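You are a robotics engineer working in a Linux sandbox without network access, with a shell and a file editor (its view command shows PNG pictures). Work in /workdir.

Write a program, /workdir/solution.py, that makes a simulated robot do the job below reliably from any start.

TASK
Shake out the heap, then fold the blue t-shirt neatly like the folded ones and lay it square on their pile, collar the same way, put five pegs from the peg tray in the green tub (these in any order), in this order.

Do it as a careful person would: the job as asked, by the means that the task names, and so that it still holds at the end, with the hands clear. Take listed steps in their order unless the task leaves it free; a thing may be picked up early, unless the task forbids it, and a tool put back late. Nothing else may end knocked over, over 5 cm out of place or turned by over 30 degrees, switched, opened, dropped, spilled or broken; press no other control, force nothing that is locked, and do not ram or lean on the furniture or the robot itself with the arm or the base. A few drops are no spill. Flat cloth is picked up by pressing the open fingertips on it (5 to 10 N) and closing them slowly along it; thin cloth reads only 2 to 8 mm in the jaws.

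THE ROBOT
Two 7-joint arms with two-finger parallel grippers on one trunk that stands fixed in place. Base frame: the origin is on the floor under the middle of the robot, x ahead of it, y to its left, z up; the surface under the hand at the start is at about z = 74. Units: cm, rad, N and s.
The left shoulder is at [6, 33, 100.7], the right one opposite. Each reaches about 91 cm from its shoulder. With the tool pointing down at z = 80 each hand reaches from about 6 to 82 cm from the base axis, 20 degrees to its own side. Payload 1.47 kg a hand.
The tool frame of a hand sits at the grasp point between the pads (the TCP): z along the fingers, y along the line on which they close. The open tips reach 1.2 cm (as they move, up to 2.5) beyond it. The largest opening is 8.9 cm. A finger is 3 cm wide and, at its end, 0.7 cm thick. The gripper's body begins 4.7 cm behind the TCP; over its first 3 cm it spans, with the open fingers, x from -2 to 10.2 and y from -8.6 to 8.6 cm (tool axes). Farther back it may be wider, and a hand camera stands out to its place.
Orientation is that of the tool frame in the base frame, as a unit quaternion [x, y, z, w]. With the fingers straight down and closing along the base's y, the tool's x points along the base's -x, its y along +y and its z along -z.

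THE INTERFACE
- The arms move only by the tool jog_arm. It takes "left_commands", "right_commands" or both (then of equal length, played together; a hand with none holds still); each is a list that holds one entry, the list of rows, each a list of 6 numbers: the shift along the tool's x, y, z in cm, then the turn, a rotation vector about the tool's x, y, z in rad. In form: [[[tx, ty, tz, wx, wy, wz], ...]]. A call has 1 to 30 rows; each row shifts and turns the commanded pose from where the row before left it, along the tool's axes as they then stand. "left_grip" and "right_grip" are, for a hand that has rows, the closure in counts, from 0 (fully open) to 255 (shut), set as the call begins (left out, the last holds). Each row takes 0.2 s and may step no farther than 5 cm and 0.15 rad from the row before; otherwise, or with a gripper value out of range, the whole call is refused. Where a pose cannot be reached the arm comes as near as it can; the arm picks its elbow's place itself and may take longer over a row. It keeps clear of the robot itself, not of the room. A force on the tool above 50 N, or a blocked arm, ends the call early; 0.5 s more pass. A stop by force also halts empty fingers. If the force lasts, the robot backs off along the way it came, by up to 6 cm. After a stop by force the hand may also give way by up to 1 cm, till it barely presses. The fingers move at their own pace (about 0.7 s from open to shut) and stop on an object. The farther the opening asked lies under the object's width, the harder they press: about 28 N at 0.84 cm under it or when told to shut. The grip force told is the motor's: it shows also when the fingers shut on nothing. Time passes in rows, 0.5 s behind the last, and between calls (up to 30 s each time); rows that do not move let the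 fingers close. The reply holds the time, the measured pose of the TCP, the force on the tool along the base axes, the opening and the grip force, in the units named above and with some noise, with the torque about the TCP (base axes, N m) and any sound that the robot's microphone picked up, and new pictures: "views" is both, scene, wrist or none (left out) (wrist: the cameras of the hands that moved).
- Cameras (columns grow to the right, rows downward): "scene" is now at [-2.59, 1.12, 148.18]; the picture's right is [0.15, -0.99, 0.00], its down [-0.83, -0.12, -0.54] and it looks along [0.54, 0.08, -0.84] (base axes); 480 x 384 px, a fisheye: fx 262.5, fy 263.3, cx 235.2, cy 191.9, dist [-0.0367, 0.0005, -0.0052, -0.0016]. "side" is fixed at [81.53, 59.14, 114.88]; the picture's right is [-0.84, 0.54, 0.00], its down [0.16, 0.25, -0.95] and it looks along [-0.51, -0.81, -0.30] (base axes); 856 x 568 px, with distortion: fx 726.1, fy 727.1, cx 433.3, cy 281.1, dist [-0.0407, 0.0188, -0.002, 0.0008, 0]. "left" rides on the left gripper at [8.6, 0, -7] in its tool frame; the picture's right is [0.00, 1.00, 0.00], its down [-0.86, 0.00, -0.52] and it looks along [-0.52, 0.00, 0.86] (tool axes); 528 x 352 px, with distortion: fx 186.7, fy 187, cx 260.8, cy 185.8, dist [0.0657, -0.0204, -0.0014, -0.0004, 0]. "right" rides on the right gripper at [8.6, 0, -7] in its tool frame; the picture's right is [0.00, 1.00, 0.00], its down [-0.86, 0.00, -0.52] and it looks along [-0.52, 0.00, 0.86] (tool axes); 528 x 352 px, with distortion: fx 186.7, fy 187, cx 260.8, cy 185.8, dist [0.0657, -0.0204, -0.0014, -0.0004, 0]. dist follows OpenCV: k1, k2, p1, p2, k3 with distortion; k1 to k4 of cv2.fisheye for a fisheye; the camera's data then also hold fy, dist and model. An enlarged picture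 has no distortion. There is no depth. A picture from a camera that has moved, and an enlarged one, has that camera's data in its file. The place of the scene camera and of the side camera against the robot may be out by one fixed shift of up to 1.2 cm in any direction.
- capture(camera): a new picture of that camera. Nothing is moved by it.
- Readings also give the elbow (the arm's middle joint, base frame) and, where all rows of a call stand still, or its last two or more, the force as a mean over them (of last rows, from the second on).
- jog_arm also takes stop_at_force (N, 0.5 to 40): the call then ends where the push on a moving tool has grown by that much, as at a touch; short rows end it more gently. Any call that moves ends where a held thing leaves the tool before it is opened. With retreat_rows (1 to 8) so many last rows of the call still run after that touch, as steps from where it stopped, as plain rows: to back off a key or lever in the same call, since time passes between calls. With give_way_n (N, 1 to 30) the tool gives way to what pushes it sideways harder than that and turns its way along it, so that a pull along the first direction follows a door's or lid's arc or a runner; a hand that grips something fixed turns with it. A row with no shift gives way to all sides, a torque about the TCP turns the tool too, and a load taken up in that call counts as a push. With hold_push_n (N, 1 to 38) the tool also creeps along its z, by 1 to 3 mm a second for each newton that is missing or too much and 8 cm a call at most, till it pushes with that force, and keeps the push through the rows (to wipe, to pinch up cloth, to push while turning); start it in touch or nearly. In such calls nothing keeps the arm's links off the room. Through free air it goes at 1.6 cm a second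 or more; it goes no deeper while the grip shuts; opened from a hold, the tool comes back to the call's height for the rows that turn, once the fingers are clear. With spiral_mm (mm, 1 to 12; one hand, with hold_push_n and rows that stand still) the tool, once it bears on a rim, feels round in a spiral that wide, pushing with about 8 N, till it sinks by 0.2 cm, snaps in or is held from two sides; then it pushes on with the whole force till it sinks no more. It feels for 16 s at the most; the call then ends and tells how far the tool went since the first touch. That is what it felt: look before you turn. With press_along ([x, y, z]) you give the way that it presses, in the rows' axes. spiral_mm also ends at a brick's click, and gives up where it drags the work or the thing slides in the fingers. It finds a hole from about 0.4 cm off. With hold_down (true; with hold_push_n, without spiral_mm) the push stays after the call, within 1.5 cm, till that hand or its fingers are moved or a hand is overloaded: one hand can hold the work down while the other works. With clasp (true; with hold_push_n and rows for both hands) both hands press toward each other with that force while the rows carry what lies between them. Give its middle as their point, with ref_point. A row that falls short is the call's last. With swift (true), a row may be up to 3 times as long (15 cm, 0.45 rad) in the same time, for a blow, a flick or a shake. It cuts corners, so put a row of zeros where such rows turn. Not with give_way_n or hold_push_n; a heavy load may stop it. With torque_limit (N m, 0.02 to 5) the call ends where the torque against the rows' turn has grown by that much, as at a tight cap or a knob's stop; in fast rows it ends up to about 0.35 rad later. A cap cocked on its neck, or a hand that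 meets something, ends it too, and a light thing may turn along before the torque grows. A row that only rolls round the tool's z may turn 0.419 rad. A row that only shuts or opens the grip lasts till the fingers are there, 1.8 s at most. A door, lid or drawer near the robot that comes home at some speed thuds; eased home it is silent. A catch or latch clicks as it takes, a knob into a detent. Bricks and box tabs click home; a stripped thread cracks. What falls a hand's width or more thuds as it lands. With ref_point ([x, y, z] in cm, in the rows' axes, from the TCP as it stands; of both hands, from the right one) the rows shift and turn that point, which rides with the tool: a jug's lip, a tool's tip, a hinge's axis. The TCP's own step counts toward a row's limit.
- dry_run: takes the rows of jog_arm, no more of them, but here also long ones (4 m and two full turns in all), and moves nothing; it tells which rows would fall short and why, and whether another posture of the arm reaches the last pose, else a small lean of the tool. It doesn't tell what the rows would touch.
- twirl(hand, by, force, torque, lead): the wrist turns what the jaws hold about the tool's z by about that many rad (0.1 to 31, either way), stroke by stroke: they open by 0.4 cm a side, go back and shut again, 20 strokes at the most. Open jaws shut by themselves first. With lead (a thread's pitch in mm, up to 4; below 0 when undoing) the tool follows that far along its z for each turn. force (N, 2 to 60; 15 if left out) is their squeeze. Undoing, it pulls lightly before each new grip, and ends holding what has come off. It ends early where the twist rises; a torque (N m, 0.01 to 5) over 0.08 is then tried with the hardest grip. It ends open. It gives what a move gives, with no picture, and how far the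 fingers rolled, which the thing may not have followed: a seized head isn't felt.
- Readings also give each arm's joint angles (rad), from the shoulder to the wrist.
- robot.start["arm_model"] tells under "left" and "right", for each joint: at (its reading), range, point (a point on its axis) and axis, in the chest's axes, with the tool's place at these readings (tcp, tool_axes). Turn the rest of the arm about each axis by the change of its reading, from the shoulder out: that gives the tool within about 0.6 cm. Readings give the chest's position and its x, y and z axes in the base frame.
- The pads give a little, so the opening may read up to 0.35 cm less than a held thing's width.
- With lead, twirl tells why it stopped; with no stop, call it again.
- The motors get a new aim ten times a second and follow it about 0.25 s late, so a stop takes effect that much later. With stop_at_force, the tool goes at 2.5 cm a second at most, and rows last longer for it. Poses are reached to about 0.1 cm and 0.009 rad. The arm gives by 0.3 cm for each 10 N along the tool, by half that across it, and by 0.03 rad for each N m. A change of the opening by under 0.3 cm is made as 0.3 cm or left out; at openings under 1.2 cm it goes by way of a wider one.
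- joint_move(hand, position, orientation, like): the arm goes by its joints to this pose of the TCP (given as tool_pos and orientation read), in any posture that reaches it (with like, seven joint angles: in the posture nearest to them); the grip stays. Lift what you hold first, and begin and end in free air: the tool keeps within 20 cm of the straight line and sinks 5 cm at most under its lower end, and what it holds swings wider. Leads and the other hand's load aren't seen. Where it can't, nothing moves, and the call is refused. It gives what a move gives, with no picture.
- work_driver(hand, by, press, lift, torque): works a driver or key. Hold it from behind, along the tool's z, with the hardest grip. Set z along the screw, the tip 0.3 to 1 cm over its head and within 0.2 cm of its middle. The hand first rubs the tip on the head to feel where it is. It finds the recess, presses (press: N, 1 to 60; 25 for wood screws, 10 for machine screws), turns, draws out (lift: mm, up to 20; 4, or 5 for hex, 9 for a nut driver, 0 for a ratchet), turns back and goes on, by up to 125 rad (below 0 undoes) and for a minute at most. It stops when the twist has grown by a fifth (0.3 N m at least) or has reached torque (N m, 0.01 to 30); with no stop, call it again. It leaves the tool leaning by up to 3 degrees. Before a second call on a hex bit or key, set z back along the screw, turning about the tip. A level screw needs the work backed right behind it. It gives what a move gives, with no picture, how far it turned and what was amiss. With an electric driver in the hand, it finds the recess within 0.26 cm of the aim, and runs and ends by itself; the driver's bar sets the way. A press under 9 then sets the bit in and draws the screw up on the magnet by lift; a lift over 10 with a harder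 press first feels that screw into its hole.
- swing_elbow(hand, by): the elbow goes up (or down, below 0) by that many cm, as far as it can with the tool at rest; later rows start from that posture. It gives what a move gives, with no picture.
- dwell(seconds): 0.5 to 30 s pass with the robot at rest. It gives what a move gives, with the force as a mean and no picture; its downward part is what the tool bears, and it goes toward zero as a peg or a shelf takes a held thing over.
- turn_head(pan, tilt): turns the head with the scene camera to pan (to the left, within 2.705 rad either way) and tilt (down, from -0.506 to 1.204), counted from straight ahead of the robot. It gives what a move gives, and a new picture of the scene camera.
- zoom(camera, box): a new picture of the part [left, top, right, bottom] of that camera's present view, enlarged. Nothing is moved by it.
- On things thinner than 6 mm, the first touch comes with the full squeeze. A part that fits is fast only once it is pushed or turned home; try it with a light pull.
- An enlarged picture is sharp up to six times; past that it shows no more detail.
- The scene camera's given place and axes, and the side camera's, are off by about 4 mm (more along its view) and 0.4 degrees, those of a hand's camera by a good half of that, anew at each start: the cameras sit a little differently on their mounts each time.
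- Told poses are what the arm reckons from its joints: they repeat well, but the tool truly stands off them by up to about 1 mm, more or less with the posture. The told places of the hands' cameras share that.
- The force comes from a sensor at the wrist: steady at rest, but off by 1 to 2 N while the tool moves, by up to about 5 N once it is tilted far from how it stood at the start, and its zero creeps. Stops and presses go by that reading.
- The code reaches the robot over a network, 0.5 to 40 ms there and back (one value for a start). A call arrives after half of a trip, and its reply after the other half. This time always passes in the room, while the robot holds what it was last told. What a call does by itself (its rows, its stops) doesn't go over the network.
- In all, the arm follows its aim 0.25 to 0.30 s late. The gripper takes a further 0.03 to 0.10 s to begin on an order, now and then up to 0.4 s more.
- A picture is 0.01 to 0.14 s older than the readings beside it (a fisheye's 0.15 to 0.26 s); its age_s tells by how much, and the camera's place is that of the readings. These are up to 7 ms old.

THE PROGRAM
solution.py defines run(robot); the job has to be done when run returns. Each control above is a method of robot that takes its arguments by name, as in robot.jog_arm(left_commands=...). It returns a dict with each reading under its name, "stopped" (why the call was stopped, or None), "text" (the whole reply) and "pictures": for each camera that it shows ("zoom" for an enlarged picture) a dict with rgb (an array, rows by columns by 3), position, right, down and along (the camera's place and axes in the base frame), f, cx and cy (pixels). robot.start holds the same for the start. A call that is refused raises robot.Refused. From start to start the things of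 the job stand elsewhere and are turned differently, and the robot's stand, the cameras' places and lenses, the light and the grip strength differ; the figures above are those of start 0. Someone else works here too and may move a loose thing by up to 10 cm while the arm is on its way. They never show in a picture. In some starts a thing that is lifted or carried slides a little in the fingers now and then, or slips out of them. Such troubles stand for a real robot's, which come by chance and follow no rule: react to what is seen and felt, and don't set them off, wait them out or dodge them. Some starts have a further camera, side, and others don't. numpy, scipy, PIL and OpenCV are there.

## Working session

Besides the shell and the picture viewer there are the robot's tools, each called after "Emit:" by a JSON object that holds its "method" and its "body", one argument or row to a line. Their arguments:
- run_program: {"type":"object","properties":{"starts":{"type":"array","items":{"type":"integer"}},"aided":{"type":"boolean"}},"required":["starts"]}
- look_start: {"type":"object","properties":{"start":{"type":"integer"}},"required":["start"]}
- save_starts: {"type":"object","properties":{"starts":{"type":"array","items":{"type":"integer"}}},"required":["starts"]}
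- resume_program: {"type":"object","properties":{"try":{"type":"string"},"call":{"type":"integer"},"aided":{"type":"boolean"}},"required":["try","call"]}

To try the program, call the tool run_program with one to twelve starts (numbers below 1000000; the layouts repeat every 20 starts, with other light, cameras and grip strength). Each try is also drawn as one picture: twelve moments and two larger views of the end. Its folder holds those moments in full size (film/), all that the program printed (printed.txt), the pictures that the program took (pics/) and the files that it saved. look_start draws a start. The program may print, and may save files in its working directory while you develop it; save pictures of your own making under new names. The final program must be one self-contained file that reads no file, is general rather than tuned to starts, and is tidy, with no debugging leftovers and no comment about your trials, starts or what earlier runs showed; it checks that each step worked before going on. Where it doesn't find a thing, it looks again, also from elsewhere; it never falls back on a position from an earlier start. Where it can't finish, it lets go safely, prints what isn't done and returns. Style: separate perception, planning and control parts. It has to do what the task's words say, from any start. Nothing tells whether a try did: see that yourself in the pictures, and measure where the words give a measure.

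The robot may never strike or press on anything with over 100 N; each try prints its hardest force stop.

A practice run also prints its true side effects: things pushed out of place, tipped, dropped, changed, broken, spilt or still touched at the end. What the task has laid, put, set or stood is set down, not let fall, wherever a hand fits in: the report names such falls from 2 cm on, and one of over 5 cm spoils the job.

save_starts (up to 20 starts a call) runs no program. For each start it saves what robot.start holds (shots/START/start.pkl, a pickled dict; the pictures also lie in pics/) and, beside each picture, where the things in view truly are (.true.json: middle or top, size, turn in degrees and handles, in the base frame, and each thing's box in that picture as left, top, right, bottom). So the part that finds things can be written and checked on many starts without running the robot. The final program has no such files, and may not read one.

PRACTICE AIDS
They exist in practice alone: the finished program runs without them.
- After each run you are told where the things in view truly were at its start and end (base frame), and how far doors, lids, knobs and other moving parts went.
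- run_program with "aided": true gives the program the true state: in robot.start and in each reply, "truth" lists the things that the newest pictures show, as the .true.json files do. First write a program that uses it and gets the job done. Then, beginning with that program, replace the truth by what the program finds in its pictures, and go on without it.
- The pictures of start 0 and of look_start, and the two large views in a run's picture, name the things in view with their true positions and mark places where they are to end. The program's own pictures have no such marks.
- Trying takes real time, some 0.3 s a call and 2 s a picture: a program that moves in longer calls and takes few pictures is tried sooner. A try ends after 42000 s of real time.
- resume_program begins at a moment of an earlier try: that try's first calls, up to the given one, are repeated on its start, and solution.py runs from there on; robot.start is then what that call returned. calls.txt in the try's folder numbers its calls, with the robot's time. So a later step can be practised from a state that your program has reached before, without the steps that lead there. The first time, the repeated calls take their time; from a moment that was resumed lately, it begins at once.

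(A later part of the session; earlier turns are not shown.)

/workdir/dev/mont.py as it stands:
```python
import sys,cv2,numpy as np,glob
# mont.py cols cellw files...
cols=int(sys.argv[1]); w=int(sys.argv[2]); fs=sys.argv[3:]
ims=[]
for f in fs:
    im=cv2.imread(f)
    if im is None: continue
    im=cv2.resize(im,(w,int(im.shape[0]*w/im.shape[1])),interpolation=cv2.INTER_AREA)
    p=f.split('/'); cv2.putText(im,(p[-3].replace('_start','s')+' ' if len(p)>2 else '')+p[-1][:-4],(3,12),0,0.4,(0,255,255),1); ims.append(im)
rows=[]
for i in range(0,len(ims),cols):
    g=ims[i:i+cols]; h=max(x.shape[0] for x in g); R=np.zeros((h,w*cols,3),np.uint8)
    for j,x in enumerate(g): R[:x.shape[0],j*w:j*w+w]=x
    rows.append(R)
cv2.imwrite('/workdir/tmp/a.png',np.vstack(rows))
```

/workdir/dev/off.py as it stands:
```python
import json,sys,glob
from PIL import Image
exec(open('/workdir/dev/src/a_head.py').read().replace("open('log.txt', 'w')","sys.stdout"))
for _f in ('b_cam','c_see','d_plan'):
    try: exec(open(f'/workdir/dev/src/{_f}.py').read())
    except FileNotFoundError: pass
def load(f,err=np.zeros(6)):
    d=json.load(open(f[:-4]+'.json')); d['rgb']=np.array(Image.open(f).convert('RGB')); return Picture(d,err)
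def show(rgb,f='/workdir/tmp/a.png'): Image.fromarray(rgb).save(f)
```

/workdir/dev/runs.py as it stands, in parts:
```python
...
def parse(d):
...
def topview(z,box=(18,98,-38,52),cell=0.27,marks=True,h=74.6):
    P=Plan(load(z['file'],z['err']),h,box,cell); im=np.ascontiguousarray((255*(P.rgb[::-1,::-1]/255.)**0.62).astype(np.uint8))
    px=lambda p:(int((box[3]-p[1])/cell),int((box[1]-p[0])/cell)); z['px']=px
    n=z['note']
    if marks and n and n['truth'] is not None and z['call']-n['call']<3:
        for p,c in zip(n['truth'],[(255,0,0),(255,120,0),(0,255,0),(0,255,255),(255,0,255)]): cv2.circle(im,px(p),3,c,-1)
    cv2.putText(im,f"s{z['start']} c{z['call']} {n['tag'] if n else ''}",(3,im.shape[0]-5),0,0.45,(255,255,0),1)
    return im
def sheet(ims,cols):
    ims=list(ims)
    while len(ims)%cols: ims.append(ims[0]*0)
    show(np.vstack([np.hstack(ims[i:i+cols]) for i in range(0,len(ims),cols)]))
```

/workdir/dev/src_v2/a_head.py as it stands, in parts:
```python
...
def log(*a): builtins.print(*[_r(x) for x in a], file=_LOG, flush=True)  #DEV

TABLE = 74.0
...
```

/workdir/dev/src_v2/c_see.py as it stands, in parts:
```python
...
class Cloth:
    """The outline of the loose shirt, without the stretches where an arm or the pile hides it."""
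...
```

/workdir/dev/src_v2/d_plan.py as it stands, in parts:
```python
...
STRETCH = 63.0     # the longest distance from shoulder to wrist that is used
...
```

View /workdir/tmp/a.png

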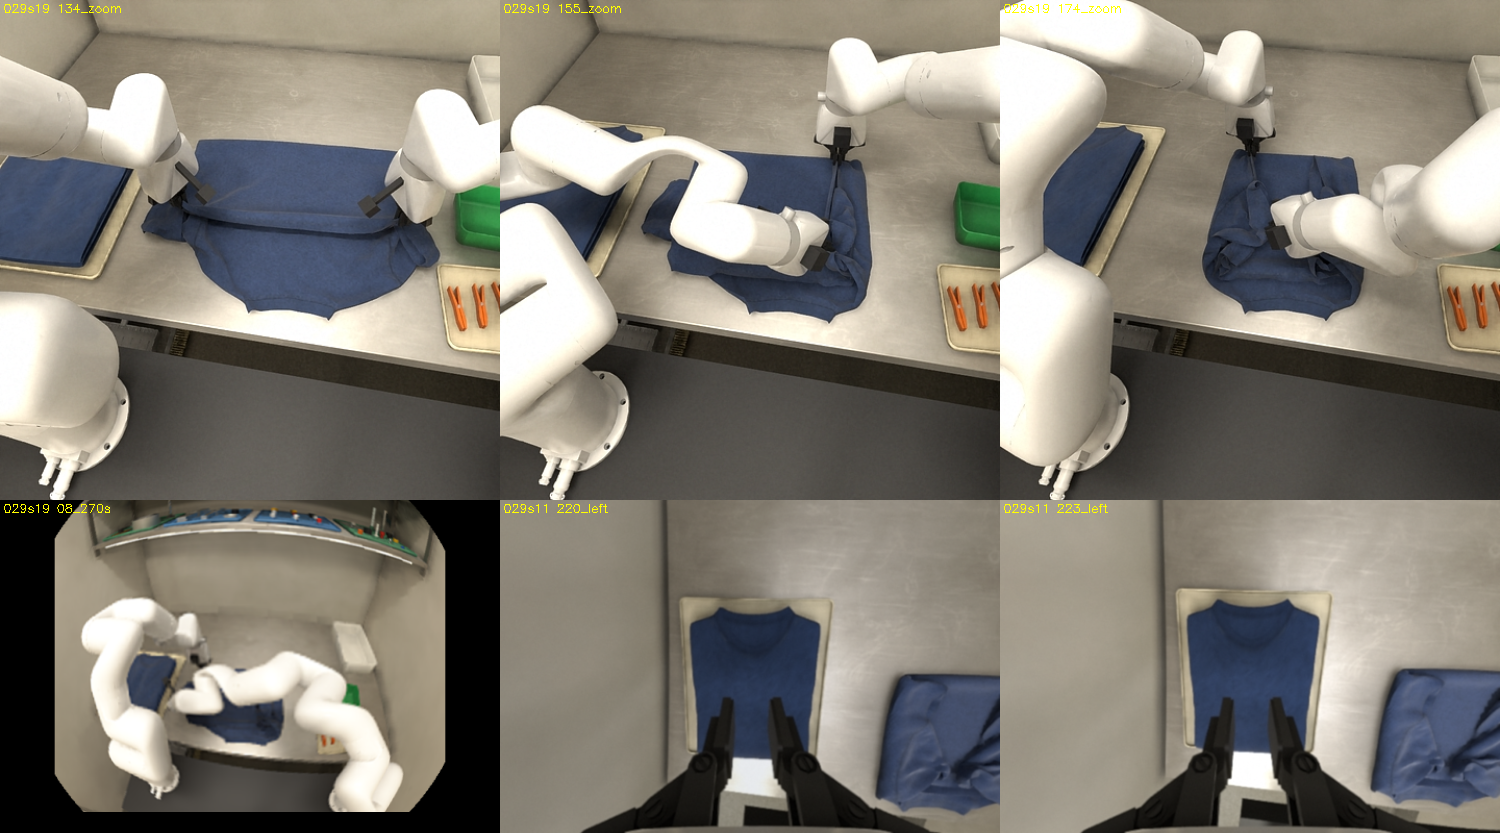

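```bash
cd /workdir && for k in 15 8 17 18 12; do echo == $k; awk '/next HEM/{f=1} f&&/span|hem hang|pinch|shut/{print; getline n; if (n ~ /hem \[/) print n; else if (n ~ /span|hem hang/) print n} /hem lay/{f=0}' runs/029_start$k/log.txt | cut -c1-200; done; cat tmp/v1.py
```

```text
== 15
   pinch [['left', array([45. , 41.1]), -141.22, 0.0, 0.07], ['right', array([40.4, -0.8]), 128.78, 0.0, -0.07]]
   span 41.08 pull 1.1 slack -0.48
   span 42.43 pull 1.6 slack -0.48
   span 43.61 pull 3.42 slack -0.48
[103 193.8s 3323] hem hang L [ 45.4  35.4 145. ] 0.33 [-0.5 -0.8  0. ] R [ 51.6  -6.9 144.9] 0.47 [-1.9  0.5 -0.9] j1j3 [-0.1  0.1] [0.3 0.4]
   pinch [['left', array([43.9, 40.2]), -139.93, 0.0, 0.07], ['right', array([40.4,  0.2]), 130.07, 0.0, -0.07]]
   span 39.53 pull 0.59 slack -0.17
   span 40.91 pull 1.48 slack -0.17
   span 42.14 pull 3.35 slack -0.17
[182 361.5s 5900] hem hang L [ 45.7  34.8 145.1] 0.28 [-0.6 -1.1 -0.4] R [ 51.7  -6.2 145. ] 0.4 [-1.4  0.6 -0.5] j1j3 [-0.1  0. ] [0.4 0.4]
== 8
   pinch [['left', array([45.6, 33.6]), -139.28, 0.0, 0.07], ['right', array([42.3, -9.8]), 130.72, 0.0, -0.07]]
   span 42.77 pull 0.99 slack 0.8
   span 44.14 pull 2.81 slack 0.8
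[97 191.9s 3275] hem hang L [ 48.  31. 145.] 0.36 [ 0.  -1.6 -0.2] R [ 50.4 -12.4 145. ] 0.36 [ 0.1  0.8 -0.4] j1j3 [0.  0.1] [0.3 0.3]
      hem [[47.1, 31.5, 143.9], [50.1, -11.7, 144.3]] slv [[54.0, -15.5, 92.1], [46.6, 33.9, 97.1]] neck [50.3, 9.8, 83.3] open 0.11 top 147.8
== 17
   pinch [['left', array([44.2, 36.9]), -139.41, 0.0, 0.07], ['right', array([41., -5.]), 130.59, 0.0, -0.07]]
   span 40.97 pull 0.41 slack 0.57
   span 42.52 pull 0.93 slack 0.57
   span 43.89 pull 3.11 slack 0.57
[117 235.8s 4220] hem hang L [ 40.5  35.1 145.1] 0.31 [-0.1 -0.5 -0.9] R [ 46.7  -7.5 144.9] 0.31 [-0.8  1.2 -0.6] j1j3 [-0.1  0. ] [0.3 0.4]
== 18
   pinch [['left', array([58.6, 28.5]), -133.71, 0.0, 0.07], ['right', array([ 59.7, -20.5]), 136.29, 0.0, -0.07]]
   span 42.07 pull 0.11 slack 0.88
   span 43.61 pull 0.41 slack 0.88
   span 45.17 pull 0.1 slack 0.88
   span 46.8 pull 0.51 slack 0.88
   span 48.38 pull 0.91 slack 0.88
   span 49.85 pull 1.11 slack 0.88
   span 51.1 pull 1.61 slack 0.88
[81 156.3s 2626] hem hang L [ 44.1  33.2 145.1] 0.44 [-1.1 -1.5 -0.2] R [ 44.  -17.1 144.8] 0.4 [-0.2  0.7 -0.5] j1j3 [ 0.  -0.1] [0.3 0.2]
   pinch [['left', array([39.4, 35.6]), -138.74, 0.0, 0.07], ['right', array([36.6, -7.5]), 131.26, 0.0, -0.07]]
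   span 42.67 pull 1.0 slack 1.11
   span 43.85 pull 2.4 slack 1.11
[141 282.9s 4738] hem hang L [ 44.   29.7 144.9] 0.33 [-1.  -1.5 -0.6] R [ 44.  -13.6 145.1] 0.36 [-0.1  1.  -0.5] j1j3 [-0.   0.1] [0.3 0.3]
      hem [[43.5, 29.2, 144.5], [43.8, -13.6, 145.1]] slv [[43.4, -15.8, 91.1], [44.9, 34.9, 96.2]] neck [44.7, 9.7, 82.3] open 0.12 top 147.6
== 12
   pinch [['left', array([45.6, 38.1]), -139.22, 0.0, 0.07], ['right', array([42.6, -3.8]), 130.78, 0.0, -0.07]]
   span 40.93 pull 0.81 slack 0.83
   span 42.3 pull 2.11 slack 0.83
   span 43.45 pull 4.73 slack 0.83
[98 198.3s 3581] hem hang L [ 46.8  34.9 145. ] 0.32 [ 0.3 -1.5 -0.5] R [ 51.2  -7.8 145. ] 0.35 [-0.5  1.7  0.1] j1j3 [-0.1  0.1] [0.4 0.4]
exec(open('/workdir/dev/off.py').read()); exec(open('/workdir/dev/runs.py').read())
ims=[]
for s in sys.argv[2:]:
    Z,N=parse(f'/workdir/runs/{sys.argv[1]}_start{s}')
    ims+=[topview(z,cell=0.33) for z in Z if z['note'] and z['note']['tag'] in('trailed','laid') and z['call']-z['note']['call']<2]
sheet(ims,7)
```

```bash
cd /workdir && cat > tmp/w3.py <<'EOF'
exec(open('/workdir/dev/off.py').read()); exec(open('/workdir/dev/runs.py').read())
run=sys.argv[1]; ims=[]
for k in map(int,sys.argv[2:]):
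    zs,notes=parse(f'/workdir/runs/{run}_start{k}'); seen=set()
    for z in zs:
        n=z['note']
        if n and n['tag']=='laid' and n['call'] not in seen and z['call']-n['call']<3 and n['left'][0]>60:
            seen.add(n['call']); im=topview(z,box=(16,92,-32,50),cell=0.37)
            for h in ('left','right'): cv2.drawMarker(im,z['px'](n[h]),(255,255,255),0,8)
            ims.append(im)
sheet(ims,7)
EOF
python3 tmp/w3.py 029 8 9 10 11 12 13 14 15 16 17 18 19
```

```text
(no output)
```

View /workdir/tmp/a.png

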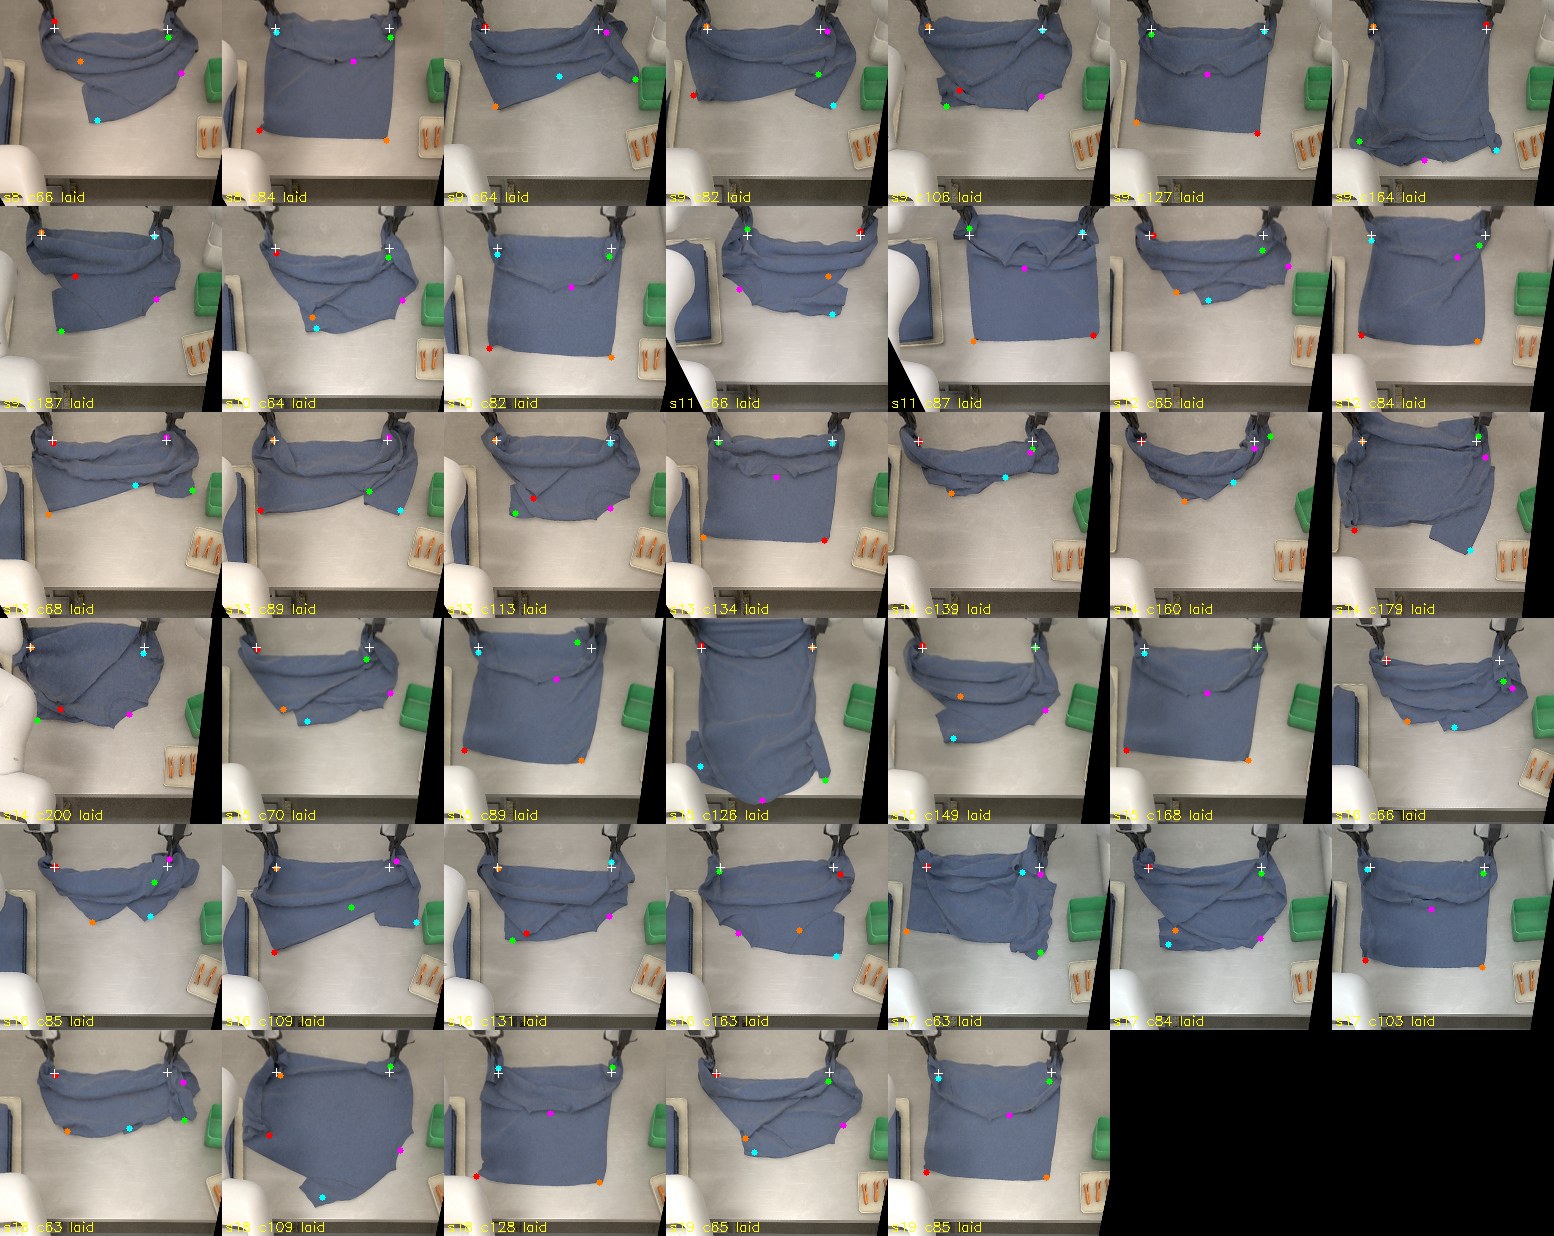

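```bash
cd /workdir && cat > tmp/w4.py <<'EOF'
import sys,glob,re,subprocess
run,tag=sys.argv[1:3]; fs=[]
for k in sys.argv[3:]:
    d=f'runs/{run}_start{k}'
    calls=[l.split() for l in open(d+'/calls.txt')]
    sc=[int(c[0]) for c in calls if len(c)>4 and ((c[3]=='capture' and 'scene' in ' '.join(c[4:])) or c[3]=='turn_head')]
    pics=sorted(glob.glob(d+'/pics/*scene.png'))[1:]
    want=[int(m[1]) for m in re.finditer(r'\[(\d+) [\d.]+s \d+\] '+tag+' L',open(d+'/log.txt').read())]
    fs+=[f for c,f in zip(sc,pics) if any(0<c-w<=2 for w in want)]
subprocess.run(['python3','dev/mont.py','4','390']+fs)
EOF
head -8 runs/029_start15/calls.txt | cut -c1-150; python3 tmp/w4.py 029 "hem hang" 15 8 11 12 13 19
```

```text
1 3.2 s joint_move
2 6.7 s joint_move
3 7.8 s turn_head
4 7.8 s zoom
5 10.0 s joint_move
6 11.9 s jog_arm
7 16.3 s jog_arm
8 17.4 s jog_armTraceback (most recent call last):
  File "/workdir/dev/mont.py", line 15, in <module>
    cv2.imwrite('/workdir/tmp/a.png',np.vstack(rows))
                                     ~~~~~~~~~^^^^^^
    return _nx.concatenate(arrs, 0, dtype=dtype, casting=casting)
           ~~~~~~~~~~~~~~~^^^^^^^^^^^^^^^^^^^^^^^^^^^^^^^^^^^^^^^
ValueError: need at least one array to concatenate
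```

View /workdir/tmp/a.png

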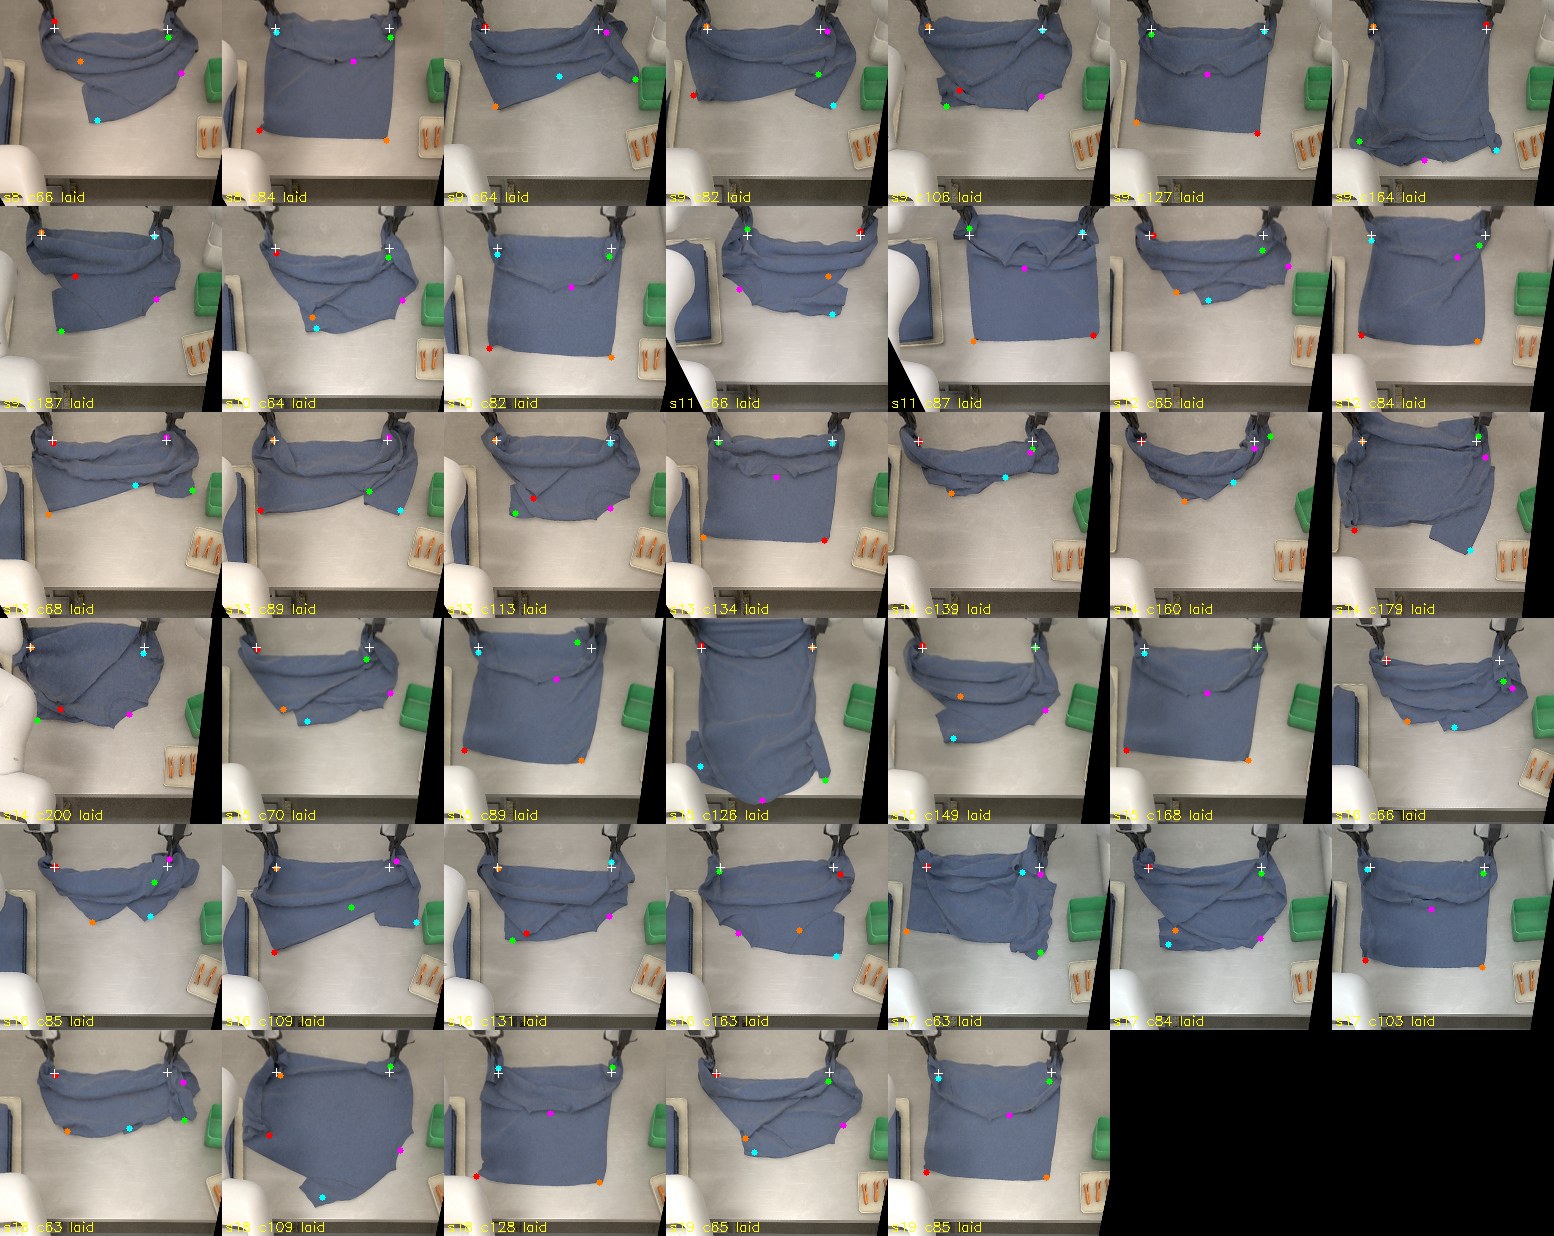

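```bash
cd /workdir && cat > tmp/w4.py <<'EOF'
import sys,glob,re,subprocess,os
run,tag=sys.argv[1:3]; fs=[]
for k in sys.argv[3:]:
    d=f'runs/{run}_start{k}'
    calls=[l.split() for l in open(d+'/calls.txt')]
    pc=[int(c[0]) for c in calls if len(c)>3 and c[3] in('capture','turn_head','zoom')]
    pics=[f for f in sorted(glob.glob(d+'/pics/*.png')) if not os.path.basename(f).startswith('000')]
    want=[int(m[1]) for m in re.finditer(r'\[(\d+) [\d.]+s \d+\] '+tag+' L',open(d+'/log.txt').read())]
    fs+=[f for c,f in zip(pc,pics) if any(c-w==1 for w in want)]
subprocess.run(['python3','dev/mont.py','4','390']+fs)
EOF
python3 tmp/w4.py 029 "hem hang" 15 8 11 12 13 19
```

```text
(no output)
```

View /workdir/tmp/a.png

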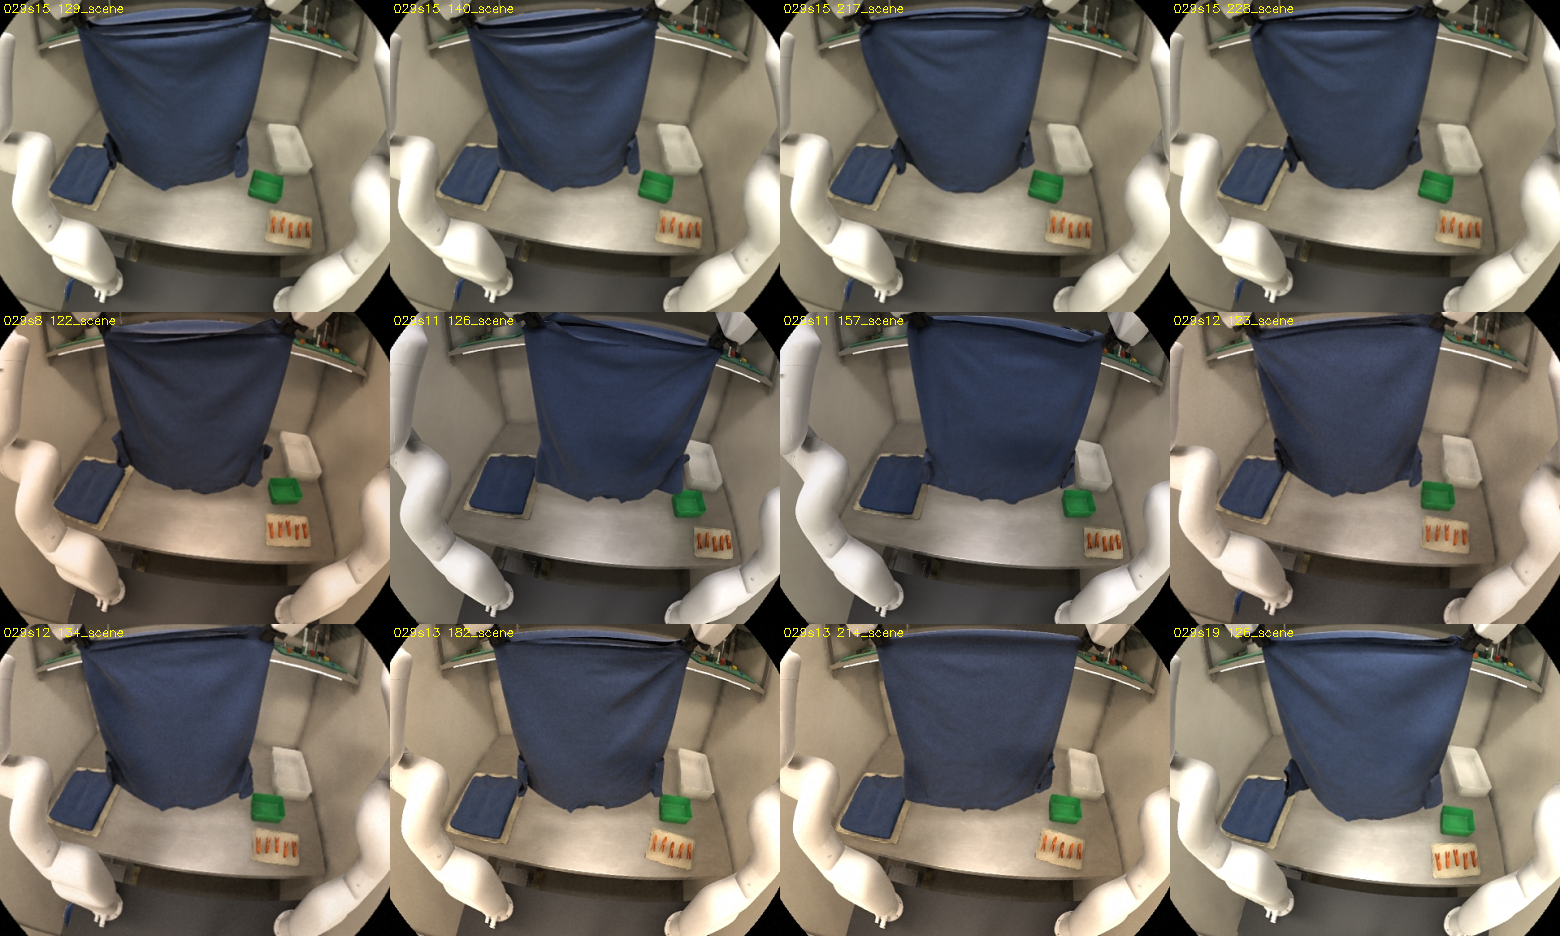

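```bash
cd /workdir
cat > tmp/w5.py <<'EOF'
exec(open('/workdir/dev/off.py').read()); exec(open('/workdir/dev/runs.py').read())
import pickle
D=[]
for k in (8,9,10,11,12,13,15,17,18,19):
    zs,notes=parse(f'/workdir/runs/029_start{k}'); seen=set()
    for z in zs:
        n=z['note']
        if n and n['tag'] in('hem lay','crossed','side right','side left') and n['call'] not in seen and z['call']-n['call']<3 and n['truth'] is not None and n['truth'][4,0]<35:
            seen.add(n['call'])
            pic=load(z['file'],z['err']); c=Cloth(pic,z['room'],[],TABLE+0.6)
            D.append((k,n['tag'],c,n['truth']))
pickle.dump([(k,t,c.points,tr) for k,t,c,tr in D],open('tmp/w5.pkl','wb'))
S=12; tiles=[]
for k,t,c,tr in D:
    im=np.full((13*S,36*S//2*1+0,3),255,np.uint8); im=np.full((14*9,36*9,3),255,np.uint8)
    p=c.points-tr[4,:2]
    for x,y in p: 
        cv2.circle(im,(int(162-y*9),int(90-x*9)),1,(0,0,0),-1)
    cv2.circle(im,(162,90),3,(255,0,0),-1); cv2.putText(im,f'{k} {t}',(2,122),0,.4,(0,0,255),1); cv2.rectangle(im,(0,0),(323,125),(150,150,150))
    tiles.append(im)
sheet(tiles,5)
EOF
python3 tmp/w5.py
```

```text
(no output)
```

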